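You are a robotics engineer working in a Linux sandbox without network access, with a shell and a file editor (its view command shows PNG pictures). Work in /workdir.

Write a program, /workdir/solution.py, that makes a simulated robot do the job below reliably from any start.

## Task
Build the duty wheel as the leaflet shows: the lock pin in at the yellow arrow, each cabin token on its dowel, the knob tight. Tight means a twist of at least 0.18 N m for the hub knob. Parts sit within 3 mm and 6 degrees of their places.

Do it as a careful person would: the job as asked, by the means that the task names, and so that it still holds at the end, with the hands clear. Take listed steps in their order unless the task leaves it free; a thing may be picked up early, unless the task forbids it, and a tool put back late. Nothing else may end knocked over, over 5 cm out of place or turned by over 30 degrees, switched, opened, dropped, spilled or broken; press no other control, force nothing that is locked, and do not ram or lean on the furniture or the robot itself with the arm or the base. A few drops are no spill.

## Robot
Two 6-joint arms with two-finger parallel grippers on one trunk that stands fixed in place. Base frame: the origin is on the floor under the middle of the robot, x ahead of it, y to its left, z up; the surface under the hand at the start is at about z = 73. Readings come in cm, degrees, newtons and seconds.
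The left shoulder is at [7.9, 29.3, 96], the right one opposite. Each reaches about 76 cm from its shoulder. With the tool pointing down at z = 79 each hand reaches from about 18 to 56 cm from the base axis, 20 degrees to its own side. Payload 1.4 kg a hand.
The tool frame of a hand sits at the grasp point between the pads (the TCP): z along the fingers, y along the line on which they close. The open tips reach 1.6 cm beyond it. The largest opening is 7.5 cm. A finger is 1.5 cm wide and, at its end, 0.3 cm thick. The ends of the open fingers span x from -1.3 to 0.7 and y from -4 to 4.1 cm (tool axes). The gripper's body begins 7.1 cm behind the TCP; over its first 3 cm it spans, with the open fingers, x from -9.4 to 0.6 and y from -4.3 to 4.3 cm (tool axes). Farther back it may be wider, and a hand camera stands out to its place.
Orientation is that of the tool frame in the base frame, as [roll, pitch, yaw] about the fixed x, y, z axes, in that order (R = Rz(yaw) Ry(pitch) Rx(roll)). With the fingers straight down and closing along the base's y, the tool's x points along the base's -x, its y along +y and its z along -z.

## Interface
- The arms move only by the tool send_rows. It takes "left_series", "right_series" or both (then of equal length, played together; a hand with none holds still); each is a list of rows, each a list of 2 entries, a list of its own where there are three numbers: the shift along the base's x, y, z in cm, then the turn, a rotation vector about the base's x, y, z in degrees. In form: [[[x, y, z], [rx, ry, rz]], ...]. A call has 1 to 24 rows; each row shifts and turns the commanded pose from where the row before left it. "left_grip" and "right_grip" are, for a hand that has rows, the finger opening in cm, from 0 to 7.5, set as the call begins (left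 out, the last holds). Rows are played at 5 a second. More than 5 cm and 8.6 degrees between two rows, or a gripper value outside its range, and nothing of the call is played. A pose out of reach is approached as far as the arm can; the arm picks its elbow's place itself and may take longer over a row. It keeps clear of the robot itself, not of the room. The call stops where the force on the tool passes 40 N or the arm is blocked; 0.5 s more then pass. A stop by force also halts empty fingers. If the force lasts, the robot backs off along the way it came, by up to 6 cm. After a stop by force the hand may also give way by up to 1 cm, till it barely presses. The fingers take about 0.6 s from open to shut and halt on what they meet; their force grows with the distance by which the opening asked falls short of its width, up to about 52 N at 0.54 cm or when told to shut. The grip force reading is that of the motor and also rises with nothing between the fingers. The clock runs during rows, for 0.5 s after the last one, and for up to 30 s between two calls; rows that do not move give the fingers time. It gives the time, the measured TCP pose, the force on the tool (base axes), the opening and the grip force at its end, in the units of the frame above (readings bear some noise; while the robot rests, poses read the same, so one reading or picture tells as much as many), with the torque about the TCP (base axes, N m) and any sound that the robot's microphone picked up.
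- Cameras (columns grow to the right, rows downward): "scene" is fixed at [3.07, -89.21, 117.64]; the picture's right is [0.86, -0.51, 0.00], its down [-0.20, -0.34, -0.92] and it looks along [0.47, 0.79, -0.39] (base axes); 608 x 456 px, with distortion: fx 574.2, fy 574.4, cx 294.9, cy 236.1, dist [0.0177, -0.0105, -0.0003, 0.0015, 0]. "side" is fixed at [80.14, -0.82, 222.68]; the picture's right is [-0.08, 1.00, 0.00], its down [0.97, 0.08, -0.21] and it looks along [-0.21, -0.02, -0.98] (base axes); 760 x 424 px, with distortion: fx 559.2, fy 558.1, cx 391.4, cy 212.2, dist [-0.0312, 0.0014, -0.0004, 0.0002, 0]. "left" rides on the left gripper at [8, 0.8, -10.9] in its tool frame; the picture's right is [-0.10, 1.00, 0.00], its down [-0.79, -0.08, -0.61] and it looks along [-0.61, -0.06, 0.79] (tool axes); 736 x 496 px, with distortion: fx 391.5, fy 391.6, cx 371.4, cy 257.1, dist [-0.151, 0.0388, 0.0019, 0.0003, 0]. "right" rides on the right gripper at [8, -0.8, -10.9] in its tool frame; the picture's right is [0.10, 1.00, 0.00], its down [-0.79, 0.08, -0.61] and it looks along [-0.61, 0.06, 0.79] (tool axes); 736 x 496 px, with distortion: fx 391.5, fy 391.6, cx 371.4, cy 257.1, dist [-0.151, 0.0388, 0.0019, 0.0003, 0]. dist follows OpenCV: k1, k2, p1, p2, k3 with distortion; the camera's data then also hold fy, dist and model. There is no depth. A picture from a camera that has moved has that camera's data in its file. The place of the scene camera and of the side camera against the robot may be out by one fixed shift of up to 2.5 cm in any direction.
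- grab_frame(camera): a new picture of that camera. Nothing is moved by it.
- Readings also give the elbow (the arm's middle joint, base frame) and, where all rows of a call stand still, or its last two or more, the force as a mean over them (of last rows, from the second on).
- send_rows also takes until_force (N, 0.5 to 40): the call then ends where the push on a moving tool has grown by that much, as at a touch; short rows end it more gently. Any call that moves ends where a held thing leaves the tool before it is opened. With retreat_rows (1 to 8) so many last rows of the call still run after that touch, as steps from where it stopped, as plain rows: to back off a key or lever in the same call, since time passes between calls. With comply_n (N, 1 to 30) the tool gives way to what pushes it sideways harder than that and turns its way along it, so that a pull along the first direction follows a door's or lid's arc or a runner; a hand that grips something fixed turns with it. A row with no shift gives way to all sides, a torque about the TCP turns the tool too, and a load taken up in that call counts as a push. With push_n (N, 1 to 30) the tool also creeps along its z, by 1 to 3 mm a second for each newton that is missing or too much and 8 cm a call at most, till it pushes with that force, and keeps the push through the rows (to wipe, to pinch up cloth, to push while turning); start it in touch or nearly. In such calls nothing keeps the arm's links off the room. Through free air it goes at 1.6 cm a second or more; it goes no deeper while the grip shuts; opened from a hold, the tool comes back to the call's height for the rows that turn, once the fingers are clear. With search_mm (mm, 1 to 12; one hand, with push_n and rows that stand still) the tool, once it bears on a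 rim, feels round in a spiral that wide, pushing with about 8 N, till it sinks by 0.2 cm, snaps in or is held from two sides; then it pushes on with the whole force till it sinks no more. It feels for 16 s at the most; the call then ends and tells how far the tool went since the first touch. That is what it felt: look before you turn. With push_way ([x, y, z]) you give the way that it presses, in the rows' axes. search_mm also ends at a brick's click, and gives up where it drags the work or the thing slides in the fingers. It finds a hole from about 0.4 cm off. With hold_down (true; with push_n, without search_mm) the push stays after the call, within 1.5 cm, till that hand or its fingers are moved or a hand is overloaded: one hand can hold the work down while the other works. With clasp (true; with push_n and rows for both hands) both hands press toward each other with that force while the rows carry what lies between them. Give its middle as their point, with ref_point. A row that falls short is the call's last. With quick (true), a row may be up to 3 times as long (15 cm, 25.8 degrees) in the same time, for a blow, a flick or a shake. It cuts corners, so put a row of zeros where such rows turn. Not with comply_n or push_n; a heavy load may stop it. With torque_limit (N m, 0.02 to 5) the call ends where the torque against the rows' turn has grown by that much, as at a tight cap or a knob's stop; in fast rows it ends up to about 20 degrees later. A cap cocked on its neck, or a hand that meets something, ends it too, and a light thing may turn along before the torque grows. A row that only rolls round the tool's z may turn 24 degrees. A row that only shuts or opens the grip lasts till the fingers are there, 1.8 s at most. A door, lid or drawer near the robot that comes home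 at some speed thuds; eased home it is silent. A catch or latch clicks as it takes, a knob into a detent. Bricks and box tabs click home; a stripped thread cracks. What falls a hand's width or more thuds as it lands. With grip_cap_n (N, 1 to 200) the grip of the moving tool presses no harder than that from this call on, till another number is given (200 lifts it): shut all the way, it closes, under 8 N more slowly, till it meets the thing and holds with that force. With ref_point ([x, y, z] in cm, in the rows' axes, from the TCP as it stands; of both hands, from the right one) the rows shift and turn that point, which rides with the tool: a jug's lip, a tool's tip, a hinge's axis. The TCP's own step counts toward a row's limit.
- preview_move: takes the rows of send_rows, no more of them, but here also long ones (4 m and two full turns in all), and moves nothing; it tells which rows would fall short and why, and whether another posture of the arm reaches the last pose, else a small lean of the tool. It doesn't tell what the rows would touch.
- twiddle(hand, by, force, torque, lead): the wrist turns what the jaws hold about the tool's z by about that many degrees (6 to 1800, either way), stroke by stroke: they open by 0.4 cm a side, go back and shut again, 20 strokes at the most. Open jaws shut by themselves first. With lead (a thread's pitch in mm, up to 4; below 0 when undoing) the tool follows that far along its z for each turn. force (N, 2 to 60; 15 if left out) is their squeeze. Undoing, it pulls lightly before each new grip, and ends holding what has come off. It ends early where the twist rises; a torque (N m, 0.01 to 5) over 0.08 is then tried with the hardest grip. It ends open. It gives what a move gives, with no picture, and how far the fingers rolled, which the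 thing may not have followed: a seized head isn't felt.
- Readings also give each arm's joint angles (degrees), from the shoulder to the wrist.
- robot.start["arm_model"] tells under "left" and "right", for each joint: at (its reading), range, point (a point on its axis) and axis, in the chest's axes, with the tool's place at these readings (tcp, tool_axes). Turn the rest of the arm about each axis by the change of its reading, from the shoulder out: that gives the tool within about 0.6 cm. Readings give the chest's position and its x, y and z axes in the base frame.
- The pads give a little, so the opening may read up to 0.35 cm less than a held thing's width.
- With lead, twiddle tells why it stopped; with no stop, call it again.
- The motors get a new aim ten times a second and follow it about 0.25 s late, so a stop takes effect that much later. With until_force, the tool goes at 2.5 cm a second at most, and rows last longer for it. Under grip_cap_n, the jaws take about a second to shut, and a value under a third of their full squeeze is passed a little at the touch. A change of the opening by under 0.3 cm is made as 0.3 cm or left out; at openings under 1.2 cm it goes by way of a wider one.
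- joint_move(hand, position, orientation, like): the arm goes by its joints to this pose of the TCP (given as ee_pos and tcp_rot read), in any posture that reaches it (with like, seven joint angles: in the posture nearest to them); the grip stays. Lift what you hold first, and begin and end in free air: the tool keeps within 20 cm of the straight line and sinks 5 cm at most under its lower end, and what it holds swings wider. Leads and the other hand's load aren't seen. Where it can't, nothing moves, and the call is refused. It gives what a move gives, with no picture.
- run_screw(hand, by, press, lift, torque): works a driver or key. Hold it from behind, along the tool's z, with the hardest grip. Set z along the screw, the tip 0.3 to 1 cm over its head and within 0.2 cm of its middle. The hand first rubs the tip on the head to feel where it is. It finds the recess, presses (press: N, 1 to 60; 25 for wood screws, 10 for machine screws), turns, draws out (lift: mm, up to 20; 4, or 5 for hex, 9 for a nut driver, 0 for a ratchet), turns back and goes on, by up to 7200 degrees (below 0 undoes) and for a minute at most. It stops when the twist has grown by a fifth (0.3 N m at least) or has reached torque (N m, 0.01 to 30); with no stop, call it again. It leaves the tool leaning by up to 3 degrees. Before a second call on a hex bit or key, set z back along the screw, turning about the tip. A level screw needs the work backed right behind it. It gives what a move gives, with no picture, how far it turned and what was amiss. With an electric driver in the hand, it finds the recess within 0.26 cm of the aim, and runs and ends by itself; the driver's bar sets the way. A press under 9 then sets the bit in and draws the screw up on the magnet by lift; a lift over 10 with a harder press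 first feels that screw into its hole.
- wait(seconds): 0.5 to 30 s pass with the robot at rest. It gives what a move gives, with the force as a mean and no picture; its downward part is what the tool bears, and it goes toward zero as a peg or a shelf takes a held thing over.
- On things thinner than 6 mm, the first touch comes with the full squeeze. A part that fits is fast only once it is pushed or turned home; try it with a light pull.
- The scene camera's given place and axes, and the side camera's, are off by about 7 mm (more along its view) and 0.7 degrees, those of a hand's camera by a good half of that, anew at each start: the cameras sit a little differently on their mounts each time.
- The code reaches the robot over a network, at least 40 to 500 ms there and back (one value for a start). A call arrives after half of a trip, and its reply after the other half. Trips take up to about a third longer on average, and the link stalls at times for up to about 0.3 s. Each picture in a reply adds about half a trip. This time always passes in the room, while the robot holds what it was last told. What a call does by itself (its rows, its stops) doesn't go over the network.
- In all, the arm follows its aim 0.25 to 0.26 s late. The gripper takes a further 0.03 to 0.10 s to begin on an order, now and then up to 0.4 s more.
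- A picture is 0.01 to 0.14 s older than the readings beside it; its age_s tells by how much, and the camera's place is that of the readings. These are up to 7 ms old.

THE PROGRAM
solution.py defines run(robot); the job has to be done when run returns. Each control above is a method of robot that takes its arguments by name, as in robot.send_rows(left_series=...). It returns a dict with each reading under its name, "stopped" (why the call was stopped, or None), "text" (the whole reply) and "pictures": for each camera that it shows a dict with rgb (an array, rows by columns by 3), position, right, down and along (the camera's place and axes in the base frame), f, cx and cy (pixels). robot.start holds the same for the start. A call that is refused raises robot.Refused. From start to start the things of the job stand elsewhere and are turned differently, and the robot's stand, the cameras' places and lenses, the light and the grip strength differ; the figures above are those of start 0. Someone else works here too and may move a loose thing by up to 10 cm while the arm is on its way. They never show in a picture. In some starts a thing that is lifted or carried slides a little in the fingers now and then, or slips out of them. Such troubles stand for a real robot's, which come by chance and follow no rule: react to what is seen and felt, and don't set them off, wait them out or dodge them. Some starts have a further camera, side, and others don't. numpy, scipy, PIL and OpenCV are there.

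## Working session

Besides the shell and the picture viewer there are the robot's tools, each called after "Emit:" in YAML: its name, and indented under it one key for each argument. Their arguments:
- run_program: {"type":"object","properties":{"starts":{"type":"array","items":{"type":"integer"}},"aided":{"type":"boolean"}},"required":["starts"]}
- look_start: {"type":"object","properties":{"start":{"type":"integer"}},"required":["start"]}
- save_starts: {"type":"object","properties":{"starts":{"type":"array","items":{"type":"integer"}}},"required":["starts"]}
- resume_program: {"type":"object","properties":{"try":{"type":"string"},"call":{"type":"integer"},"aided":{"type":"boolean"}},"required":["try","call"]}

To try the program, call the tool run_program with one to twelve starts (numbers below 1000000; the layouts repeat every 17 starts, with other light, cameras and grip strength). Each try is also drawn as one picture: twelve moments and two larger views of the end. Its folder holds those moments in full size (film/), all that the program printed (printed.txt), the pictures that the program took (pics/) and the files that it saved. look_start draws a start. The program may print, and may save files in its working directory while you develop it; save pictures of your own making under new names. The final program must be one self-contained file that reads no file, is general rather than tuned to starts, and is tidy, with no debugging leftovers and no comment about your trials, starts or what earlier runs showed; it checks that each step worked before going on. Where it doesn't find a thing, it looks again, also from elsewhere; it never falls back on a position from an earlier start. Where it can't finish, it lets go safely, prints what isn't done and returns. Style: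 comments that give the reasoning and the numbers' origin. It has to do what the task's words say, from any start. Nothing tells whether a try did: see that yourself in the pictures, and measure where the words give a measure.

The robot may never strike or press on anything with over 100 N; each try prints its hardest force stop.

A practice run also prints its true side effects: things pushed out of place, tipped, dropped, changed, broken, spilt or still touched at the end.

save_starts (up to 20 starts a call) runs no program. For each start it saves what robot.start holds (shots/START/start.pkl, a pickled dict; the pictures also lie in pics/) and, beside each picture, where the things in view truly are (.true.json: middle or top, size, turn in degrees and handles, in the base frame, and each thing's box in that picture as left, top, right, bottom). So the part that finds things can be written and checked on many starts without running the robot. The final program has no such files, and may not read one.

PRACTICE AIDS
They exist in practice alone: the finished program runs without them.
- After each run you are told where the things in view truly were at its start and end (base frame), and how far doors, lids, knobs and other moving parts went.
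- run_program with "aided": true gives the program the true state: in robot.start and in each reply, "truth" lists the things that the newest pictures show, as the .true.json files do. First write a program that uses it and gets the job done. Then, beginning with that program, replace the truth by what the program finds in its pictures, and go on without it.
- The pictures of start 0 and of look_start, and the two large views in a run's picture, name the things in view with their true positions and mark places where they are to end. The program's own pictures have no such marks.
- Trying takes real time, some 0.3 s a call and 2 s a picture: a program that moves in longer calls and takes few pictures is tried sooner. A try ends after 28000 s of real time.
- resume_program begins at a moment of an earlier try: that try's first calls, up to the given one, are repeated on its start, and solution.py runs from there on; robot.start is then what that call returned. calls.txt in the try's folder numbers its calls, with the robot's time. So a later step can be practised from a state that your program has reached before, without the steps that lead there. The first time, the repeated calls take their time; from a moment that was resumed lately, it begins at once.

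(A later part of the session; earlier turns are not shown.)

```bash
cd /workdir && cat src/10_base.py src/40_hand.py
```

```text
"""Build the duty wheel: spacer, disc, lock pin, six tokens, collar, knob."""
import collections
import copy
import functools
import itertools
from dataclasses import dataclass, replace

import cv2
import numpy as np
from scipy.optimize import least_squares
from scipy.spatial.transform import Rotation

TABLE = 73.0
UP = np.array([0.0, 0.0, 1.0])


class Trouble(Exception):
    """A step went wrong in a way that a new look and a new attempt may mend."""


# ---------------------------------------------------------------- rotations

def turn(vector):
    """Matrix of a rotation vector in degrees."""
    return cv2.Rodrigues(np.radians(np.asarray(vector, float)))[0]


def turn_of(matrix):
    """Rotation vector of a matrix, in degrees."""
    return Rotation.from_matrix(matrix).as_rotvec(degrees=True)


def rot_x(a):
    return turn([a, 0, 0])


def rot_y(a):
    return turn([0, a, 0])


def rot_z(a):
    return turn([0, 0, a])


def wrap(angle):
    return (angle + 180) % 360 - 180


def norm(vector):
    return float(np.linalg.norm(vector))


def heading(vector):
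    return float(np.degrees(np.arctan2(vector[1], vector[0])))


def angle_between(a, b):
    return float(np.degrees(np.arctan2(norm(np.cross(a, b)), np.dot(a, b))))


def turn_onto(a, b):
    """Smallest rotation that takes the unit vector a to the unit vector b."""
    axis = np.cross(a, b)
    return turn(axis / (norm(axis) + 1e-12) * angle_between(a, b))


class Pose:
    """Where a thing stands; after a fit also how many and which share of its edges were found."""

    def __init__(self, place, axes=np.eye(3)):
        self.place, self.axes = np.array(place, float), axes
        self.share, self.count, self.score = 0.0, 0, 0.0

    def at(self, points):
        return np.asarray(points, float) @ self.axes.T + self.place

    def local(self, points):
        return (np.asarray(points, float) - self.place) @ self.axes

    def __mul__(self, other):
        return Pose(self.at(other.place), self.axes @ other.axes)

    def inverse(self):
        return Pose(-self.place @ self.axes, self.axes.T)

    @property
    def yaw(self):
        return heading(self.axes[:, 0])

    @property
    def lean(self):
        return angle_between(self.axes[:, 2], UP)


# --------------------------------------------------------------- kinematics
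# Lengths and ranges are those of robot.start["arm_model"].  The six angles are
# counted alike for both arms: base, shoulder, elbow, wrist pitch, wrist swing, roll.

SHOULDER = {"left": np.array([6.0, 30.0, 96.0]), "right": np.array([6.0, -30.0, 96.0])}
UPPER_ARM, FOREARM, WRIST, TOOL = 26.4, np.array([24.5, 0, 6.0]), 7.4, np.array([4.4, 0, 16.63])
STRAIGHT = 13.8  # the elbow's angle when upper arm and forearm are in line
DOWN = np.diag([-1.0, 1.0, -1.0])
# A few degrees inside the stops, and the elbow 13 degrees short of straight, so that
# there is room for the command to lead the joint by its friction.
Q_LOW = np.array([-100.0, -80.0, 27.0, -83.0, -80.0, -113.0])
Q_HIGH = np.array([100.0, 110.0, 168.0, 83.0, 80.0, 113.0])


def tool_axes(yaw, pitch):
    """Fingers down, their tips tilted by pitch toward the heading yaw."""
    return rot_z(yaw) @ rot_y(-pitch) @ DOWN


def forward(shoulder, q):
    slope = q[1] + q[2] - 90
    hand = rot_y(slope + q[3] - 90)
    wrist = rot_y(q[1])[:, 2] * UPPER_ARM + rot_y(slope) @ FOREARM - hand[:, 2] * WRIST + [2, 0, 0]
    base = rot_z(q[0])
    axes = base @ hand @ rot_x(q[4]) @ rot_z(q[5]) @ DOWN
    return Pose(shoulder + base @ wrist + axes @ TOOL, axes)


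def inverse(shoulder, place, axes):
    """Joint angles for a tool pose, or None where the arm is too short."""
    wrist = place - axes @ TOOL - shoulder
    base = heading(wrist)
    m = rot_z(-base) @ axes @ DOWN
    hand = np.degrees(np.arctan2(m[0, 2], m[2, 2]))
    swing = np.degrees(np.arcsin(np.clip(-m[1, 2], -1, 1)))
    roll = np.degrees(np.arctan2(m[1, 0], m[1, 1]))
    x, _, z = rot_z(-base) @ wrist + rot_y(hand)[:, 2] * WRIST - [2, 0, 0]
    fore = norm(FOREARM)
    c = (x * x + z * z - UPPER_ARM ** 2 - fore ** 2) / (2 * UPPER_ARM * fore)
    if abs(c) > 1:
        return None
    bend = np.arccos(c)
    lift = np.degrees(np.arctan2(x, z) - np.arctan2(fore * np.sin(bend), UPPER_ARM + fore * c))
    elbow = np.degrees(bend + np.arctan2(FOREARM[2], FOREARM[0]))
    return np.array([base, lift, elbow, hand - lift - elbow + 180, swing, roll])


def change(a, b):
    """Shift (cm) and turn (degrees) from one pose to another, as six numbers."""
    return np.r_[b.place - a.place, turn_of(b.axes @ a.axes.T)]


def sag(q):
    """Degrees by which their weight bends upper arm and hand down, unseen by the motors (from camera views)."""
    return np.array([0, 0.5, 0, 1.6, 0, 0]) * np.sin(np.radians([0, q[1], 0, 180 - q[1:4].sum(), 0, 0]))


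def true_shoulder(side, offsets):
    """However far its joints are out, an arm reads its tool's place right in one posture: the one it was zeroed in."""
    zeroed = np.array([-5.0 if side == "left" else 5.0, 29, 85, 66, 0, 0])
    return forward(SHOULDER[side], zeroed).place - forward(0, zeroed + offsets + sag(zeroed)).place


# --------------------------------------------------------------------- hand

# A finger's outline as the hand camera sees it, in tool axes with y from the pad's face.
FINGER = np.array([[0.49, 1.81, -3.59], [0.48, 0.76, -1.04], [0.46, 0.28, 1.7],
                   [0.46, 0.02, 1.76], [-0.9, -0.03, 1.45], [-4.06, 0.13, -2.15]])
TIP = np.array([0.0, 0.0, 1.6])
OPEN = 7.5
# How far (degrees) the command has to lead each joint to move it up or down its range.
# These are first values; each hand goes on to learn its own.
FRICTION = {1: np.array([0.35, 1.3, 0.95, 1.3, 1.0, 0.85]), -1: np.array([0.35, 2.0, 1.05, 1.3, 1.0, 0.85])}
RUN_UP = np.array([0.6, 0.9, 0.9, 0.9, 0.9, 0.9])  # degrees that take up a joint's backlash, with a margin


def lens_mount(side):
    """The pose of a hand camera in its tool frame, as drawn."""
    s = 1 if side == "left" else -1
    u, _, vt = np.linalg.svd([[-0.0977 * s, -0.787, -0.6091], [0.9952, -0.0772 * s, -0.06 * s], [0, -0.6121, 0.7908]])
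    return Pose([8, 0.8 * s, -10.9], u @ vt)


def finger_marks(view, opening):
    pieces = []
    for s in (1, -1):
        corners = (FINGER + [0, opening / 2, 0]) * [1, s, 1]
        for k, count in ((0, 8), (1, 8), (3, 5), (4, 8)):
            a, b = corners[k:k + 2][::s]
            pieces.append(line(0.88 * a + 0.12 * b, 0.12 * a + 0.88 * b, count))
    return [Marks(*joined(pieces), -view.lightness(0), 0.12)]


class Hand:
    """One arm: its true pose from readings and calibration, and moves that allow for its friction."""

    def __init__(self, robot, side):
        self.robot, self.side = robot, side
        self.offsets = np.zeros(6)  # true joint angles less the read ones and the sag
        self.shoulder = true_shoulder(side, self.offsets)
        self.lens = self.mount = lens_mount(side)  # the camera in the tool frame, with and without its calibrated turn
        self.gain = np.ones(3, np.float32)  # balances the camera's colours
        self.lead = {way: values.copy() for way, values in FRICTION.items()}
        self.ways, self.goal = np.ones(6), None
        self.note(robot.start)
        self.aimed, self.command, self.astray = self.q, self.as_read(self.q), False
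        self.zeroing = np.array([3.0, 0, 0])  # the shoulder's drawn place less its calibrated one; the worst case at first

    def note(self, reply):
        """Take in a reply's readings.  The pose is given in finer steps than the angles, so both are used."""
        a, s = reply[self.side + "_joint angles"], 1 if self.side == "right" else -1
        q = np.array([s * a[0], a[1], a[3], a[4], s * (90 - a[5]), -s * a[6]], float)
        given = Pose(reply[self.side + "_ee_pos"],
                     Rotation.from_euler("xyz", reply[self.side + "_tcp_rot"], degrees=True).as_matrix())
        tool = forward(SHOULDER[self.side], q)
        jacobian = np.transpose([change(tool, forward(SHOULDER[self.side], q + step)) * 100 for step in np.eye(6) / 100])
        weight = np.array([4.0, 4, 4, 1, 1, 1])
        slope, miss = np.vstack([jacobian * weight[:, None], np.eye(6)]), np.r_[change(tool, given) * weight, np.zeros(6)]
        self.read = q + np.linalg.lstsq(slope, miss, rcond=None)[0]
        self.opening = reply[self.side + "_grip_width"]
        self.reply = reply

    def true(self, read):
        return read + self.offsets + sag(read)

    def as_read(self, q):
        """The tool's pose as the robot reads it and takes it as a command, at these true angles."""
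        return forward(SHOULDER[self.side], q - self.offsets - sag(q - self.offsets))

    @property
    def q(self):
        return self.true(self.read)

    @property
    def pose(self):
        return forward(self.shoulder, self.q)

    def elbow_error(self, q):
        """Degrees by which the elbow is bent more than q says, to make up for the zeroing (from camera views)."""
        return 3.8 * (self.zeroing @ rot_z(q[0])[:, 0]) / np.sin(np.radians(np.clip(q[2] - STRAIGHT, 12, 90)))

    def bearing(self, place):
        return heading(np.asarray(place) - self.shoulder)

    def distance(self, place):
        return norm((np.asarray(place) - self.shoulder)[:2])

    def joints_for(self, point, place, axes):
        """True joint angles that bring a point of the tool to a place; None if out of range."""
        q = inverse(self.shoulder, place - axes @ point, axes)
        return q if q is not None and (q > Q_LOW).all() and (q < Q_HIGH).all() else None

    # ---- seeing

    def picture(self):
        return self.robot.grab_frame(camera=self.side)["pictures"][self.side]

    def look(self):
        return self.view_of(self.picture(), self.read)

    def view_of(self, picture, read):
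        tool = forward(self.shoulder, self.true(read))
        view = View(picture, tool * self.lens)
        hidden = np.zeros_like(view.hidden)
        corners = np.vstack([FINGER[::-1], [[0.4, 2.6, -4.8], [0.4, 2.7, -6.5], [0.4, -0.1, -6.5], [-8, 0, -6.5]]])
        for s in (1, -1):
            finger = tool.at((corners + [0, self.opening / 2, 0]) * [1, s, 1])
            for convex in ([1, 2, 3, 4], [0, 1, 4, 5, 8], [0, 5, 6, 7, 8, 9]):
                paint(view, hidden, finger[convex])
        hidden[int(view.project(tool.at([0.4, 0, -5.6]))[1]):] = 1  # the gripper's body
        view.hidden = grown(hidden, 4)
        view.rgb *= self.gain
        view.hand, view.tool = self, tool
        view.gain, view.picture = self.gain, picture  # DEV
        return view

    def find_lens(self, pictures):
        """The camera sits some millimetres off its drawn place; the open fingers show by how much."""
        drawn, shifts = lens_mount(self.side), []
        for picture in pictures:
            view = View(picture, drawn)
            pose = fit(view, Pose([0, 0, 0]), lambda _: finger_marks(view, OPEN),
                       [0.5] * 3 + [1e-3] * 3, (25, 14, 8, 4, 3))
            shifts.append((pose.share, pose.place))
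        shifts.sort(key=lambda entry: -entry[0])
        shift = np.median([shift for _, shift in shifts[:max(3, len(shifts) // 2)]], axis=0)
        self.lens = self.mount = Pose(drawn.place - shift, drawn.axes)

    # ---- moving

    def paced(self, commands):
        """The commands, with more in between where the elbow needs time.

        Its error changes by no more than 6 degrees a second.  Taken faster, the hand strays by
        centimetres, unseen by the motors.
        """
        for q in commands:
            yield from np.linspace(self.aimed, q, int(abs(self.elbow_error(q) - self.elbow_error(self.aimed)) / 0.8) + 2)[1:]
            self.aimed = q

    def send(self, commands, opening=None, **options):
        """Play true joint angles as rows, one a row, with more in between where a row would be too long."""
        rows = []
        for q in self.paced(commands):
            goal = self.as_read(q)
            way = change(self.command, goal)
            for left in range(int(max(norm(way[:3]) / 4.9, norm(way[3:]) / 8.4)) + 1, 0, -1):
                # Rows are rounded here, so that the command kept here stays that of the robot.
                way = change(self.command, goal) / left
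                shift, spin = way[:3].round(2), way[3:].round(1)
                rows.append([shift.tolist(), spin.tolist()])
                self.command = Pose(self.command.place + shift, turn(spin) @ self.command.axes)
        if opening is not None:
            options[self.side + "_grip"] = float(np.clip(opening, 0, OPEN))
        for first in range(0, len(rows), 24):
            self.note(self.robot.send_rows(**{self.side + "_series": rows[first:first + 24]}, **options))
            if self.reply["stopped"] or "out of reach" in self.reply["text"]:
                self.aimed, self.command, self.astray = self.q, self.as_read(self.q), True
                raise Trouble(f"the {self.side} arm was stopped: {self.reply['stopped'] or 'out of reach'}")

    @property
    def rest(self):
        """The command in the middle of each joint's dead band, where nothing drives it."""
        return self.q + (FRICTION[1] - FRICTION[-1]) / 2

    def leads(self, ways):
        return np.where(ways > 0, self.lead[1], -self.lead[-1])

    def follow(self, path, opening=None, **options):
        """Follow true joint angles, each joint led by as much as its friction holds it back."""
        path = np.array(path)
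        ways = np.zeros_like(path)
        for joint in range(6):
            # A joint is only driven while it has 0.15 degrees or more to go in one direction.
            steps = np.diff(np.r_[self.q[joint], path[:, joint]])
            row = 0
            for way, run in itertools.groupby(np.sign(steps)):
                count = len(list(run))
                ways[row:row + count, joint] = way * (abs(steps[row:row + count].sum()) > 0.15)
                row += count
        slack = self.rest - self.q
        leads = np.where(ways != 0, self.leads(ways), slack)
        self.send([self.rest + 0.8 * (leads[0] - slack), *(path + leads), path[-1] + leads[-1]], opening, **options)

    def glide(self, q, opening=None):
        """Go straight through joint space, slowing at both ends."""
        self.follow(joint_path(self.q, q), opening)

    def reach(self, point, place, axes):
        """Joints for a pose near one that was planned; where the arm falls short, the hand is pitched to make up for it."""
        forward_pitch = rot_z(self.bearing(place)) @ [0, -1, 0]
        for more in np.arange(0, 12, 0.25):
            pitched = turn(more * forward_pitch) @ axes
            q = inverse(self.shoulder, place - pitched @ point, pitched)
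            if q is not None and q[2] > Q_LOW[2] - 5:
                return q
        raise Trouble("a place is out of reach")

    def slide(self, point, place, axes=None, step=1.5, spin_step=7.5, **options):
        """Take a point of the tool along a straight line, by step (cm) and spin_step (degrees) a row at most."""
        start = self.pose
        spin = np.zeros(3) if axes is None else turn_of(axes @ start.axes.T)
        way = place - start.at(point)
        self.follow([self.reach(point, start.at(point) + way * part, turn(spin * part) @ start.axes)
                     for part in eased(max(norm(way) / step, norm(spin) / spin_step))], **options)

    def twist(self, point, place, axes, by, shift=0.0, step=7.5):
        """From this pose, turn about the vertical through a point of the tool, shifting evenly on the way."""
        self.follow([self.reach(point, place + shift * part, rot_z(by * part) @ axes)
                     for part in eased(abs(by) / step)])

    def lower(self, point, place, axes, rise, sink=0.0):
        """Bring a point of the tool down to a place from so high above it, and on by sink.

        Friction leaves a joint anywhere in a band of 1 to 3 degrees, but the same run-up
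        leaves the fingertips at the same spot to half a millimetre.  So every joint gets one.
        """
        end = self.reach(point, place, axes)
        # A nearly straight elbow only lands true if it is still opening, so that arm comes in aslant.
        slant = UP - rot_z(end[0]) @ [0.35, 0, 0] * (end[2] < 46)

        def joints(height):
            return self.reach(point, place + height * (slant if height > 0 else UP), axes)

        # Joints that the way down hardly turns keep their direction from the last time.
        # They are set back, and catch up in its first 1.2 cm.
        last = end - joints(1.5)
        ways = self.ways = np.where(np.abs(last) > 0.15, np.sign(last), self.ways)
        setback = -ways * np.maximum(RUN_UP - ways * last, 0)
        top = joints(rise) + setback
        there, ahead = self.leads(top - self.q), self.leads(ways)
        rows = [q + there for q in joint_path(self.q, top)]
        rows += [top + there + share * (ahead - there) for share in (0, 0.4, 0.7, 0.9)]
        rows += [joints(rise - way) + setback * max(1 - way / 1.2, 0) + ahead
                 for way in (rise + sink) * eased((rise + sink) / 0.7)]
        self.send(rows + rows[-1:])
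        self.goal = end, point, place

    def learn(self):
        """Add what each joint fell short in the last lower(), if that ended in free air, to its lead."""
        end, point, place = self.goal
        # Half of a small miss is chance; a large one comes from the new posture or load.
        share = np.interp(norm(place - self.pose.at(point)), [0.1, 0.3], [0.55, 0.9])
        for way in (1, -1):
            lead = self.lead[way] + (self.ways == way) * way * share * (end - self.q)
            self.lead[way] = np.clip(lead, FRICTION[way] - 1.3, FRICTION[way] + 1.3)

    def rehearse(self, point, place, axes):
        """Come down as if to this place, but stop 0.7 cm over it and learn from that."""
        self.lower(point, place + 0.7 * UP, axes, 1.8)
        self.learn()

    def settle(self, point, place, axes, rise):
        """Come down round something with open fingers, until the readings are within 3.5 mm of the place."""
        self.rehearse(point, place + (rise - 2.5) * UP, axes)
        for _ in range(4):
            self.lower(point, place, axes, rise)
            trace("   settle", place - self.pose.at(point), self.goal[0], self.goal[0] - self.q, self.ways, self.leads(self.ways), self.reply[self.side + "_ft_force"])
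            if norm(place - self.pose.at(point)) < 0.35:
                return
            self.learn()
        raise Trouble(f"the {self.side} hand does not get to its place")

    def grip(self, opening, rows=4, **options):
        """Open or shut the fingers with the arm at rest."""
        self.send([self.rest] * rows, opening, **options)

    def shut(self, width, force):
        """Close the fingers with so many newtons; True if they then bear on something of this width."""
        self.grip(0, 4, grip_cap_n=force)
        for _ in range(3):  # now and then they start late
            if self.opening > width + 0.05:
                self.grip(None, 2)
        trace("grip", self.opening, self.reply[self.side + "_grasp_force"])
        return -0.45 < self.opening - width < 0.2  # the pads give up to 0.35 cm

    def regain(self):
        """After a stop the robot's command is only roughly known; a move to a given pose sets it anew."""
        goal = self.as_read(self.rest)
        place, angles = goal.place.round(2), Rotation.from_matrix(goal.axes).as_euler("xyz", degrees=True).round(1)
        self.note(self.robot.joint_move(hand=self.side, position=place.tolist(), orientation=angles.tolist(),
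                                        like=list(self.reply[self.side + "_joint angles"])))
        self.command = Pose(place, Rotation.from_euler("xyz", angles, degrees=True).as_matrix())
        self.lead = {way: values.copy() for way, values in FRICTION.items()}
        self.astray = False


def eased(rows):
    """Shares of a way, row by row: as fast as if it took so many rows, but gentle at both ends."""
    count = int(np.ceil(rows)) + 2
    speed = np.minimum(np.minimum(np.arange(count) + 1, np.arange(count)[::-1] + 0.5) / 2, 1)
    return np.cumsum(speed) / speed.sum()


def joint_path(a, b):
    stops = [forward(0, a + (b - a) * part) for part in np.linspace(0, 1, 6)]
    rows = 5 * max(max(norm(way[:3]) / 4, norm(way[3:]) / 7.5) for way in map(change, stops, stops[1:]))
    return [a + (b - a) * part for part in eased(rows)]


def table_gain(view):
    """Factors that bring the table, the commonest tan colour in front of the robot, to TABLE_RGB."""
    colours, seen = view.plan(view.rgb, TABLE)
    colours = colours[seen & (np.abs(GRID[..., 1]) < 50) & (GRID[..., 0] > 20) & (GRID[..., 0] < 75)]
    r, g, b = colours.T
    tan = colours[(r > 1.05 * g) & (r < 1.5 * g) & (r > 1.3 * b)]
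    return np.float32(TABLE_RGB / np.median(tan, axis=0)) if len(tan) else np.ones(3, np.float32)
```

```bash
cd /workdir && cat src/70_job.py
```

```text
# ------------------------------------------------------------------ the job

ORDER = ["spacer", "disc", "pin", *TOKENS, "collar", "knob"]
# Over the board's top: where each part's foot ends, and the top of the peg or hole that takes it.
SEAT = {**{name: 1.7 for name in TOKENS}, "spacer": 0.0, "disc": 0.9, "pin": -0.9, "collar": 3.3, "knob": 4.1}
ENTRY = {**{name: 2.58 for name in TOKENS}, "spacer": 5.05, "disc": 5.05, "pin": 1.7, "collar": 5.05, "knob": 5.05}
STEP = 4.0  # where the stud's threaded end widens into its shank
# Spots (x, y) and yaws for the hand cameras, chosen so that their pictures together cover the table.
SWEEP = {"left": [(34, 22, 60), (46, 42, 60), (66, 30, 0), (34, 26, 0), (46, 14, -60), (46, 42, -90)],
         "right": [(66, -30, 60), (46, -42, 60), (46, -30, -60), (26, -30, -60), (50, -42, -90)]}


def patches(mask, least):
    """The cells of each patch of a table map that is at least so many cells wide, the largest first."""
    count, labels = cv2.connectedComponents(cv2.morphologyEx(np.uint8(mask), cv2.MORPH_OPEN, np.ones((least, least))))
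    return sorted((GRID[labels == label] for label in range(1, count)), key=len, reverse=True)


def lying(board):
    """A measured pose of the board, set level and at its known height."""
    return Pose([*board.place[:2], BOARD_TOP], rot_z(board.yaw))


class Table:
    """What is known of the things on the table, and the looking that keeps it up to date."""

    def __init__(self, robot):
        self.robot = robot
        self.hands = [Hand(robot, "left"), Hand(robot, "right")]
        scene = fixed_view(robot.grab_frame(camera="scene")["pictures"]["scene"])
        self.board = find_board(scene) or Pose([50, 0, BOARD_TOP])  # if it is not seen, the hands look straight ahead
        self.surveyed = False
        self.lost = None  # the hand whose camera has missed the board
        self.disc = Pose([0, 0, SEAT["disc"]])  # in the board's frame, once it is on the stud
        self.loose, self.built, self.dropped = {}, [], set()
        self.standing = []  # the leaflet and whatever else is no part of the wheel
        self.bare = np.zeros(GRID.shape[:2], bool)

    # ---- the first look round

    def survey(self):
        """Look at the board and over the table with both hands; calibrate them and find all things."""
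        shots = []
        self.hands[1].glide(PARK["right"])
        for hand in self.hands:
            places = [(self.board.place, *angles) for angles in BOARD_VIEWS]
            places += [([x, y, TABLE], 40, yaw) for x, y, yaw in SWEEP[hand.side]]
            for q in (viewpoint(hand, *place) for place in places):
                if q is not None:
                    hand.glide(q)
                    shots.append((hand, hand.picture(), hand.read))
            hand.glide(PARK[hand.side])
        # The first picture is taken once more, to show that the board has stood still all the while.
        hand, _, read = shots[0]
        hand.glide(hand.true(read))
        shots.append((hand, hand.picture(), hand.read))
        hand.glide(PARK[hand.side])
        self.study(shots)
        self.surveyed = True

    def study(self, shots):
        """A view takes 40 MB once it is analysed, so only the pictures are kept and each view is made as needed."""
        def views(hands=self.hands):
            return (hand.view_of(picture, read) for hand, picture, read in shots if hand in hands)

        for hand in self.hands:
            hand.find_lens([picture for other, picture, _ in shots if other is hand])
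            hand.gain = hand.gain * np.median([table_gain(view) for view in views([hand])], axis=0)
        # Three views give a first calibration, with which the board is easily found in the others.
        sightings = {}
        for first in (True, False, False):
            for k, (hand, picture, read) in enumerate(shots):
                if first and sum(entry[0] is hand for entry in sightings.values()) >= 3:
                    continue
                view = hand.view_of(picture, read)
                seen = search_board(view) if first else fit_board(view, self.board)
                if seen and (first or seen.share > 0.8 and seen.count > 180):
                    sightings[k] = hand, read, Pose(view.place, view.axes).inverse() * seen
            if not sightings:
                raise Trouble("the board is nowhere to be seen")
            self.board = calibrate(self.hands, list(sightings.values()))
        ends = [hand.view_of(picture, read) for hand, picture, read in (shots[0], shots[-1])]
        first, last = (fit_board(view, self.board) for view in ends)
        trace("stood", first.share, last.share, first.count, last.count, change(first, last))
        if min(first.share, last.share) < 0.7 or norm(change(first, last) * [1, 1, 0, 0, 0, 0.3]) > 0.7:
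            self.board = lying(search_board(ends[1]) or self.board)
            raise Trouble("the board has been moved")
        for hand in self.hands:
            if sum(entry[0] is hand for entry in sightings.values()) < 3:
                raise Trouble(f"the {hand.side} camera did not find the board")
        self.note_best(ORDER, views())
        self.map_table(views())

    def note_best(self, names, views):
        """Believe the clearest and nearest sight of each part."""
        found = [(pose.score - 0.002 * norm(pose.place - view.place), name, pose)
                 for view in views for name in names for pose in self.spot(view, name)]
        self.loose.update((name, pose) for _, name, pose in sorted(found, key=lambda entry: entry[0]))

    def spot(self, view, name):
        """Clear sights of a part; shadows, print and other things of its colour score 0.6 at most."""
        found = []
        for level in (TABLE, BOARD_TOP, BOARD_TOP + SEAT["blue"])[:3 if name in self.dropped else 1]:
            poses = [spot_disc(view, level)] if name == "disc" else spot_parts(view, name, level)
            found += [pose for pose in poses if pose and pose.score > 0.72 and self.level_at(pose.place) == level
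                      and abs(pose.place[2] - level) < 0.9 and norm(self.board.local(pose.place)[:2]) > 2.5]
        return sorted(found, key=lambda pose: -pose.score)

    def level_at(self, place):
        across = self.board.local(place)[:2]
        if "disc" in self.built and norm(across) < 10:
            return BOARD_TOP + SEAT["blue"]
        return BOARD_TOP if np.abs(across).max() < 15 else TABLE

    def refresh(self, view):
        """Someone may have moved the loose parts: note those that are now seen elsewhere nearby."""
        for name, last in self.loose.items():
            for pose in self.spot(view, name)[:1]:
                if 2 < norm((pose.place - last.place)[:2]) < 16 and norm(pose.place - view.place) < 45:
                    trace("moved", name, last.place, pose.place)
                    self.loose[name] = pose

    def search(self, name, near):
        """Look for a part round the given place, then over the whole table."""
        spots = []
        if near is not None:
            hand = self.nearest_first(near)[0]
            rounds = [(0, 0, 0), (-8, 0, 0), (8, 0, 0), (0, 0, 70), (0, 0, -70)]
            spots += [(hand, [near[0] + x, near[1] + y, TABLE], 34, yaw) for x, y, yaw in rounds]
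        for hand in self.hands[::-1 if name in ("disc", "pin") else 1]:
            spots += [(hand, [x, y, TABLE], 40, yaw) for x, y, yaw in SWEEP[hand.side]]
            spots += [(hand, self.board.place, 34, yaw) for yaw in (50, -50)]
        for hand, *spot in spots:
            view = self.overlook(hand, *spot)
            if view:
                keep("search " + name, view)
                self.refresh(view)
                self.note_best([name], [view])
                if name in self.loose:
                    return
        raise Trouble(f"the {name} is nowhere to be seen")

    def map_table(self, views):
        """Note where the table is bare, and what else stands on it."""
        count, paper, table = np.zeros((3, *GRID.shape[:2]))
        for view in views:
            white, seen = view.plan(view.mask("paper"), TABLE)
            count += seen
            paper += seen * white
            table += seen * view.plan(view.mask("table"), TABLE)[0]
        self.bare = table > 0.5 * count + 0.1
        other = ~self.bare & (count > 0) & (np.abs(self.board.local(GRID)[..., :2]).max(-1) > 16)
        for name, pose in self.loose.items():
            other &= np.linalg.norm(pose.local(GRID)[..., :2], axis=-1) > (PROFILE[name][0][0] + 1.5) * (name != "pin")
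        near = np.linalg.norm(self.board.local(GRID)[..., :2], axis=-1) < 45
        # The leaflet is the largest white patch; it is 27 cm high and leans back.
        white = patches(other & near & (paper > 0.4 * count + 0.1) & (table < 0.2 * count), 3)
        self.standing = [Solid(cells, TABLE + 27, taper=0.3) for cells in white[:1]]
        # The pin's holder is 6 x 5 cm and 3.2 high; seen aslant it covers up to three times its foot.
        self.standing += [Solid(cells, TABLE + 3.2) for cells in patches(other & near, 7)
                          if 25 < len(cells) * CELL ** 2 < 100 and cells[:, 0].min() > 24]

    def clear_spots(self, name):
        """Bare places in easy reach where a part can be set down for a new grip."""
        radius = PROFILE[name][0][0] + 2.5
        size = 2 * int(radius / CELL) + 1
        bare = cv2.erode(np.uint8(self.bare), cv2.getStructuringElement(cv2.MORPH_ELLIPSE, (size, size)))
        places = GRID[::4, ::4][bare[::4, ::4] > 0] + TABLE * UP
        solids = [solid for solid in self.solids(name) if solid not in BODY]
        places = [place for place in places if place[0] > 26 and clearance(place[None] - UP, solids) > 0
                  and np.abs(self.board.local(place)[:2]).max() > 15 + radius
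                  and all(norm(place - pose.place) > radius + PROFILE[other][0][0] + 1
                          for other, pose in self.loose.items() if other != name)]
        spots = []
        for place in sorted(places, key=lambda place: max(hand.distance(place) for hand in self.hands)):
            if all(norm(place - other) > 7 for other in spots):
                spots.append(place)
        return spots[:8]

    # ---- the wheel as it grows

    def seat(self, name):
        """Where a part's foot belongs, in the board's frame."""
        middle = self.disc.at(dowel_of(name)) if name in TOKENS else self.disc.at(LOCK) if name == "pin" else (0, 0)
        return np.array([middle[0], middle[1], SEAT[name]])

    def solids(self, but=None):
        corners = self.board.at([[x, y, 0] for x in (-15, 15) for y in (-15, 15)])
        solids = BODY + self.standing + [Solid(corners, BOARD_TOP - 0.3)]
        if but not in ("spacer", "disc", "collar", "knob"):
            solids.append(round_solid(self.board, STUD))
        poses = {**self.loose, **{name: self.board * Pose(self.seat(name)) for name in self.built}}
        for name, pose in poses.items():
            if name == "disc":
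                solids += [round_solid(pose, HUB)] * (but not in ("disc", "collar"))
                solids += [round_solid(pose, [(10, 0.5)])] * (but != "disc")
            elif name != but:
                solids.append(round_solid(pose, PROFILE[name]))
        return solids

    def wheel_marks(self, view, pose):
        """Marks of the board and marks of the disc with its tokens, each less those that nearer things hide."""
        hidden, upper = np.zeros_like(view.hidden), []
        parts = {name: PROFILE[name] for name in self.built}
        if "disc" in parts:
            del parts["spacer"]
            parts["disc"] = HUB + [(0.4, 4.15)]  # with the stud
        for name in sorted(parts, key=lambda name: norm(pose.at(self.seat(name)) - view.place)):
            seat = Pose(self.seat(name))
            if name in TOKENS:
                upper += [marks.moved(seat).without(view, pose, hidden) for marks in part_marks(view, pose * seat, name)]
            if name == "disc":
                upper += [marks.moved(self.disc).without(view, pose, hidden) for marks in hub_marks(view, pose * self.disc)]
            hidden = np.maximum(hidden, grown(silhouette(view, pose * seat, parts[name]), 3))
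        if "disc" in parts:
            disc = pose * self.disc
            upper += [marks.moved(self.disc).without(view, pose, hidden)
                      for marks in mounted_rim_marks(view, disc) + face_marks(view, disc)]
            hidden = np.maximum(hidden, grown(silhouette(view, disc, PROFILE["disc"]), 3))
        return [marks.without(view, pose, hidden) for marks in board_marks(view, pose)], upper

    def locate(self, view, covered=None, touched=False):
        """Fit the wheel to a view.  In the pose returned, seat() gives the true places of pegs and holes."""
        pose = board = fit(view, self.board, lambda pose: sum(self.wheel_marks(view, pose), []),
                           [0.6, 0.6, 0.25, 0.4, 0.4, 1.5], (14, 9, 6, 4, 2.5, 2), covered)
        if "disc" in self.built:  # it has two degrees of play on the pin, and tips by three under a touch
            pose = fit(view, board, lambda pose: self.wheel_marks(view, pose)[1],
                       [0.2] * 3 + [2] * 3 if touched else [0.1, 0.1, 0.05, 0.2, 0.2, 2], (18, 12, 8, 5, 3, 2), covered)
        keep("wheel", view, pose)
        if pose.share < 0.5 or pose.count < 30:
            self.lost = view.hand
            raise Trouble("the board is not where it was")
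        if board.share > 0.7:
            self.board = lying(board)
        return pose

    def overlook(self, hand, place, distance, yaw=0.0):
        """A view of a place from a comfortable distance; None if this hand cannot get one."""
        q = viewpoint(hand, place, distance, yaw)
        if q is None:
            return None
        self.give_way_to(hand)
        self.travel(hand, q)
        return hand.look()

    def find_wheel(self):
        """Look for the board anew, from farther off."""
        for hand in sorted(self.hands, key=lambda hand: hand is not self.lost):
            for distance, yaw in ((36, 0), (34, 50), (34, -50), (44, 0)):
                view = self.overlook(hand, self.board.place, distance, yaw)
                pose = view and search_board(view, self.disc if "disc" in self.built else None)
                if pose:
                    self.board, self.lost = lying(pose), None
                    return
        raise Trouble("the board is nowhere to be seen")

    # ---- getting about

    def nearest_first(self, place):
        return sorted(self.hands, key=lambda hand: hand.distance(place))

    def park(self, hand):
        if np.abs(hand.q - PARK[hand.side]).max() > 8:
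            self.travel(hand, PARK[hand.side])

    def travel(self, hand, q, opening=None, load=None, but=None):
        """Glide to q, by way of poses drawn up toward the parked one if the straight way is not clear."""
        points = hand_points(max(hand.opening, opening or 0))
        if load is not None:
            points = np.vstack([points, load])
        solids = self.solids(but) + [slab(0, 99, TABLE + 2.8)]  # any loose part may have been moved into the way

        def room(path):
            return min(clearance(forward(hand.shoulder, q).at(points), solids) for q in path)

        def drawn_up(q, share):
            return q + share * (PARK[hand.side] - q) * [0, 1, 1, 1, 1, 0]

        wanted, paths = min(2.0, room([hand.q, q]) - 0.3), []
        for share in (0, 0.12, 0.25, 0.5, 1):
            stops = [hand.q, drawn_up(hand.q, share), drawn_up(q, share), q] if share else [hand.q, q]
            path = [step for a, b in zip(stops, stops[1:]) for step in joint_path(a, b)]
            paths.append((room(path), path))
            if paths[-1][0] > wanted:
                break
        hand.follow(max(paths, key=lambda entry: entry[0])[1], opening)

    def give_way_to(self, hand):
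        self.park(self.hands[1 - self.hands.index(hand)])
```

```bash
cd /workdir && sed -n 1,300p src/80_work.py
```

```text
THREAD = 0.125  # the knob sinks by so many cm a turn
KNOB_ON = 4.8  # its foot's height over the board when it has only been set on the stud
# Sideways shifts (cm) of the tries to enter a part.  Its chamfer takes up 0.14, so rings 0.17 apart leave no gap.
TRIES = [rot_z(angle) @ [radius, 0, 0] for radius, angles in
         ((0, (0, 0)), (0.17, (0, 180, 60, 240, 120, 300)), (0.34, range(0, 360, 40))) for angle in angles]
ROCKING = [np.array([x, y, 0]) for x, y in ((0, 0), (0, 1), (0, 1), (0, 0), (0, -1), (0, -1), (0, 0),
                                            (1, 0), (1, 0), (0, 0), (-1, 0), (-1, 0), (0, 0))]


class Job(Table):
    """Picking parts up and putting them on the wheel."""

    def __init__(self, robot):
        super().__init__(robot)
        self.grasp = None  # the one in use
        self.failures = []  # the grasps that came to nothing
        self.near = None  # where the part in work was last
        self.aligned = self.tight = self.audited = False
        self.knob_height = KNOB_ON

    # ---- planning

    def grasps(self, name):
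        """All grasps of a part with their costs.  Upright is best; the more like a failed one, the worse."""
        for hand, pitch in itertools.product(self.hands, PITCHES):
            failed = sum(0.4 + 0.6 * (abs(grasp.pitch - pitch) < 6) for grasp in self.failures
                         if grasp.name == name and grasp.hand is hand)
            # Beyond 42 degrees the camera is so low that it sees a flat part only from the side.
            low = max(pitch - 42, 0) / 5 * (name != "pin")
            yield abs(pitch) / 30 + low + max(failed - 1, 0), Grasp(hand, name, pitch)

    def routes(self, name, start, end):
        """Cost, grasp and the two yaws of each way to take a part from one place to another."""
        solids = self.solids(name)
        for cost, grasp in self.grasps(name):
            takes = grasp.stances(start, solids, grasp.opening, grasp.rise)
            puts = grasp.stances(end, solids, grasp.width + 1.1, ENTRY[name] - SEAT[name] + 2) if takes else []
            for (take, take_yaw), (put, put_yaw) in itertools.product(takes, puts):
                yield cost + take + put, grasp, take_yaw, put_yaw

    def plan(self, name):
        """The best route to the part's seat, or else to a clear spot from which there is a good one.

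        Returns the route and that spot, or None if there is no way.
        """
        part, seat = self.loose[name], self.board.at(self.seat(name))
        start = np.r_[part.place[:2], self.level_at(part.place)]

        def cost(route):
            # The disc is best turned to the arrow on its way; what is left has to be turned on the stud.
            return route[0] + (name == "disc") * abs(wrap(part.yaw + route[3] - route[2] - self.board.yaw)) / 60

        def best(a, b):
            return min(self.routes(name, a, b), key=cost, default=(np.inf,))

        direct = best(start, seat)
        options = [(direct[0], direct, None)]
        detour = 3.0 if name == "pin" else 1.5  # the pin stands badly
        if direct[0] > 1.6 + detour:
            for spot in self.clear_spots(name):
                first = best(start, spot)
                if first[0] < np.inf:
                    options.append((0.5 * first[0] + best(spot, seat)[0] + detour, first, spot))
        total, route, spot = min(options, key=lambda option: option[0])
        return (route, spot) if total < np.inf else None

    def above(self, hand, point, place, axes, rise):
        """Joints for a pose so high over a place, drawn back toward the shoulder as far as reach demands."""
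        back = rot_z(hand.bearing(place)) @ [-1, 0, 0]
        for distance in np.arange(0, 8, 0.5):
            q = hand.joints_for(point, place + rise * UP + distance * back, axes)
            if q is not None:
                return q
        raise Trouble(f"the {hand.side} hand cannot get over its work")

    # ---- taking and leaving

    def lift(self, hand, point, straight, rise):
        """Take a point of the tool straight up until clear, then on to the whole rise."""
        place, axes = hand.pose.at(point), hand.pose.axes
        path = [hand.reach(point, place + height * UP, axes) for height in np.arange(0.3, straight + 0.5, 0.8)]
        end = self.above(hand, point, place, axes, max(rise, straight + 1))
        hand.follow(path + joint_path(path[-1], end)[1:])

    def sight(self, view, name, leeway):
        """A loose part where it was last seen, give or take the leeway, or else wherever it now is nearby."""
        guess = self.loose.pop(name)
        if name == "disc":
            pose = fit_disc(view, guess, (leeway, leeway, 0.2, 0.4, 0.4, 4))
            pose.score = pose.share
        else:
            nearer = [silhouette(view, pose, PROFILE[other]) for other, pose in self.loose.items()
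                      if other != "disc" and norm(pose.place - view.place) < norm(guess.place - view.place)]
            clear = view.screened(grown(sum(nearer, np.zeros_like(view.hidden)), 6))
            pose = max((fit_part(clear, guess, name, leeway, (20, 12, 7, 4, 2.5, 2)[skip:]) for skip in range(3)),
                       key=lambda pose: pose.score + 0.3 * pose.share)
        if pose.score < 0.72:
            nearby = [other for other in self.spot(view, name) if norm(other.place - guess.place) < 16]
            pose = nearby[0] if nearby else pose
        keep(f"{name} {pose.score:.2f}", view, pose)
        if pose.score < 0.42 and pose.share < 0.75:  # the hand's own shadow can leave nothing but the outline
            raise Trouble(f"the {name} is not where it was")
        self.loose[name] = pose
        return pose

    def approach(self, grasp, yaw, opening):
        """Come over a part and look at it; False if it or a neighbour has been moved since the plan was made."""
        hand, name = grasp.hand, grasp.name
        self.give_way_to(hand)
        self.travel(hand, self.above(hand, grasp.foot, self.loose[name].place, grasp.axes(yaw), 6.5), opening)
        before = dict(self.loose)
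        view = hand.look()
        self.refresh(view)
        part = self.sight(view, name, 1.0)
        trace("far", part.place, part.score)
        return all(norm(pose.place - before[other].place) < 2 for other, pose in self.loose.items()
                   if norm(pose.place - part.place) < 18)

    def pick(self, grasp, yaw):
        hand, name, axes = grasp.hand, grasp.name, grasp.axes(yaw)
        part = self.loose[name]
        for height, slack in ((0.7, 0), (0, 1), (0, 1), (0, 1), (0, 1.3), (0, 1.3), (0, 1.7), (0, 2.2)):
            hand.lower(grasp.foot, part.place + height * UP, axes, grasp.rise - height)
            last, part = part, self.sight(hand.look(), name, 0.4)
            if norm(part.place - last.place) > 1.2:
                raise Trouble(f"the {name} has been moved")
            miss = (part.place - hand.pose.at(grasp.foot)) @ rot_z(yaw)
            trace("near", part.place, part.score, "miss", miss + height * UP, "J3 %.0f" % hand.q[2])
            if (np.abs(miss) < slack * np.array([0.22, 0.3, 0.17])).all():
                break
            if height or -0.6 < miss[2] < grasp.height - 0.05:  # the tips touch neither table nor part
                hand.learn()
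        else:
            raise Trouble(f"the fingers do not get round the {name}")
        if not hand.shut(grasp.width, 45):
            raise Trouble(f"the fingers missed the {name}")
        grasp.held, grasp.origin = hand.pose.inverse() * part, (part.place, yaw)
        grasp.held.place[1] = 0
        del self.loose[name]
        self.lift(grasp.hand, grasp.foot, 3 if name == "pin" else 1.5, 6)
        self.feel(grasp)

    def feel(self, grasp):
        """The fingers go on closing when a part has slipped out of them."""
        if grasp.hand.opening < grasp.width - 0.6:
            raise Trouble(f"the {grasp.name} has slipped out")

    def release(self, grasp):
        """Take the push off first, or the hand would spring on as it lets go."""
        grasp.hand.grip(None, 2)
        grasp.hand.grip(grasp.width + 1.1, 4)
        grasp.held = None
        self.lift(grasp.hand, grasp.foot, grasp.rise - 1, 6)

    def carry(self, grasp, place, yaw, rise):
        load = grasp.held.at(lathe(PROFILE[grasp.name] + SHANK * (grasp.name == "pin"), count=24))
        self.travel(grasp.hand, self.above(grasp.hand, grasp.held.place, place, grasp.axes(yaw), rise), load=load)

    def see_held(self, grasp, view, covered=None):
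        """Measure how the part sits in the fingers; returns its pose in this view."""
        name, local, last = grasp.name, view.within(view.tool), grasp.held
        self.feel(grasp)

        def refit(slide, swing, reach):
            # The pads centre and square the part, but it can slide along them and swing about their axis.
            leeway = [slide, slide / 4, slide, 3 * slide, swing, 3 * slide]
            return fit(local, last, lambda pose: part_marks(local, pose, name), leeway,
                       [r for r in (30, 16, 9, 6, 4, 2.5, 2) if r <= reach], covered)

        def merit(pose):
            # A wide search may catch an edge or a shadow behind the part, so the farther it leads, the better it has to do.
            return pose.share - 0.35 * norm(pose.place - last.place) - 0.03 * angle_between(pose.axes[:, 2], last.axes[:, 2])

        if name == "disc":
            best = fit_disc(local, last, [0.3] * 3 + [2, 2, 3])
        else:
            best = max((refit(0.25, swing, reach) for swing in (0.05, 4) for reach in (4, 9, 16, 30)), key=merit)
            if grasp.measured:  # it seldom moves, and shadows near the seat would only blur what is known
                still = refit(1e-3, 1e-3, 2)
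                best = best if merit(best) > still.share + 0.15 else still
        keep(f"held {best.share:.2f} {best.count}", view, best)
        grasp.held, grasp.measured = best, best.share > 0.8 or grasp.measured
        trace("  held", grasp.held.place - grasp.foot, "up", turn_of(turn_onto(grasp.axes(0).T @ UP, grasp.held.axes[:, 2]))[:2], best.share, best.count)
        return view.tool * best

    def set_down(self, grasp, spot, yaw):
        hand, name = grasp.hand, grasp.name
        self.carry(grasp, spot, yaw, 5)
        view = hand.look()
        part = self.see_held(grasp, view)
        axes = turn_onto(part.axes[:, 2], UP) @ view.tool.axes
        hand.rehearse(grasp.held.place, spot, axes)
        hand.lower(grasp.held.place, spot, axes, 2.5, 0.3)
        self.loose[name] = Pose([*hand.pose.at(grasp.held.place)[:2], spot[2]], rot_z((hand.pose * grasp.held).yaw))
        self.release(grasp)
        self.sight(hand.look(), name, 0.5)

    def draw_near(self, name):
        """Drag a part that lies at the end of the arm's reach, with the shut fingertips pressed on its top."""
        part = self.loose[name]
        hand = self.nearest_first(part.place)[0]
        yaw, outer = hand.bearing(part.place), 1 if hand.side == "left" else -1
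        # Rolled a quarter turn, the hand has its camera beside it instead of below, and reaches 4 cm farther.
        axes, tip = tool_axes(yaw, 52) @ rot_z(90 * outer), np.array([0.1, -0.3 * outer, 1.7])
        inward = rot_z(yaw) @ [-1, 0, 0]
        self.give_way_to(hand)
        self.travel(hand, self.above(hand, tip, part.place + 3 * inward, axes, 8), 3.0)
        top = self.sight(hand.look(), name, 1.0).place + HEIGHT[name] * UP
        places = [top + inward * distance for distance in np.arange(0, PROFILE[name][-1][0] - 0.3, 0.2)]
        place = next((place for place in places if hand.joints_for(tip, place, axes) is not None), None)
        if place is None:
            raise Trouble(f"the {name} is out of reach")
        hand.shut(0, 20)
        hand.rehearse(tip, place, axes)
        keep("drag", hand.look())
        hand.lower(tip, place, axes, 2.5, 1.2)  # the arm gives 3 N for each centimetre
        keep("drag", hand.look())
        trace("drag", hand.pose.at(tip) - place, hand.reply[hand.side + "_ft_force"], hand.q)
        hand.follow([hand.reach(tip, place - 1.2 * UP + distance * inward, axes) for distance in 7 * eased(10)])
        keep("drag", hand.look())
        trace("drag", hand.pose.at(tip) - place, hand.reply[hand.side + "_ft_force"], hand.q)
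        self.loose[name] = Pose(part.place + 6.5 * inward, part.axes)
        self.lift(hand, tip, 1, 6)

    # ---- putting on

    def lookalikes(self, view, name):
        """The stretch of the picture where a part shows no edge, because a like colour lies behind it."""
        covered = np.zeros_like(view.hidden)
        if name == "pin":
            covered += silhouette(view, self.board * self.disc, [(1.3, 0.5), (1.3, 0.9)], LOCK[:2])
        for other in set(LOOKALIKES.get(name, ())) & set(self.built):
            covered += silhouette(view, self.board * Pose(self.seat(other)), PROFILE[other])
        return grown(covered, 4)

    def aim(self, grasp, wheel=None, touched=True):
        """One look at part and wheel: the wheel's pose, the part's foot on it, and tool axes that set it upright."""
        view = grasp.hand.look()
        part = self.see_held(grasp, view, self.lookalikes(view, grasp.name))
        if wheel is None:
            wheel = self.locate(view, grown(silhouette(view, part, PROFILE[grasp.name]), 4), touched)
        trace("  at", (wheel.local(part.place) - self.seat(grasp.name)) @ wheel.axes.T, "lean", angle_between(part.axes[:, 2], wheel.axes[:, 2]),
              "wheel", wheel.place, wheel.lean, wheel.share, wheel.count, "F", grasp.hand.reply[grasp.hand.side + "_ft_force"], "J3 %.0f" % grasp.hand.q[2])
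        return wheel, wheel.local(part.place), turn_onto(part.axes[:, 2], wheel.axes[:, 2]) @ view.tool.axes

    def enter(self, grasp, yaw, known=None):
        """Try the way down in the air until it ends true, then go on down it.

        A part that lands on the rim only rests there lightly, and is tried again a little aside.
        """
        hand, name = grasp.hand, grasp.name
        entry = np.r_[self.seat(name)[:2], ENTRY[name]]
        self.carry(grasp, self.board.at(entry), yaw, 2.8)
        wheel, foot, axes = self.aim(grasp, known, False)
        # A part for the stud is taken past its step in the same go, while the hand still runs true.
        sink = 0.7 if name == "knob" else entry[2] - STEP + 0.4 if entry[2] > STEP else 1.0
        for shift in TRIES:
            for _ in range(4):
                hand.rehearse(grasp.held.place, wheel.at(entry + shift), axes)
                wheel, foot, axes = self.aim(grasp, known, False)
                if norm((foot - entry - shift)[:2]) < 0.2 and abs(foot[2] - entry[2] - 0.7) < 0.35:
                    break
            hand.lower(grasp.held.place, wheel.at(entry + shift), axes, 2.5, sink)
            foot = self.aim(grasp, known)[1]
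            # The knob sinks by only 0.22 cm before it is turned; but if it is centred, its wide chamfer has led it in.
            sunk = entry[2] - foot[2]
            if sunk > (0.4 if name != "knob" else 0.1 if norm(foot[:2]) > 0.3 else -0.2):
                return wheel, foot[2], axes
            trace("MISSED")
        raise Trouble(f"the {name} did not go in")

    def press_home(self, grasp, wheel, height, axes, known):
        """Take an entered part on down, rocking it where it catches; True once it is on its seat."""
        hand, name = grasp.hand, grasp.name
        middle, last, rocks = self.seat(name) * [1, 1, 0], np.inf, 0
        while height > SEAT[name] + 0.3:
            if height < last - 0.25:
                goal = max(height - (1.2 if height > STEP - 0.3 else 4), SEAT[name] - 0.4)
                hand.slide(grasp.held.place, wheel.at(middle + goal * UP), axes, step=0.7)
            elif rocks < 3:
                rocks += 1
                trace("ROCK")
                # Pressed down, the arm pushes outward too, so the rocking is centred a little inward.
                way = rot_z(hand.bearing(wheel.place))
                place = wheel.at(middle + (height - 0.9) * UP) - way @ [0.15 * rocks, 0, 0]
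                hand.follow([hand.reach(grasp.held.place, place + 0.3 * way @ step, axes) for step in ROCKING])
            else:
                return False
            last = height
            height = self.aim(grasp, known)[1][2]
        return True

    def put_on(self, grasp, yaw, known=None):
        """Enter the part and press it home; where it stays stuck, draw it off and begin anew."""
        hand, name = grasp.hand, grasp.name
        for _ in range(4):
            wheel, height, axes = self.enter(grasp, yaw, known)
            if name == "knob" or self.press_home(grasp, wheel, height, axes, known):
```

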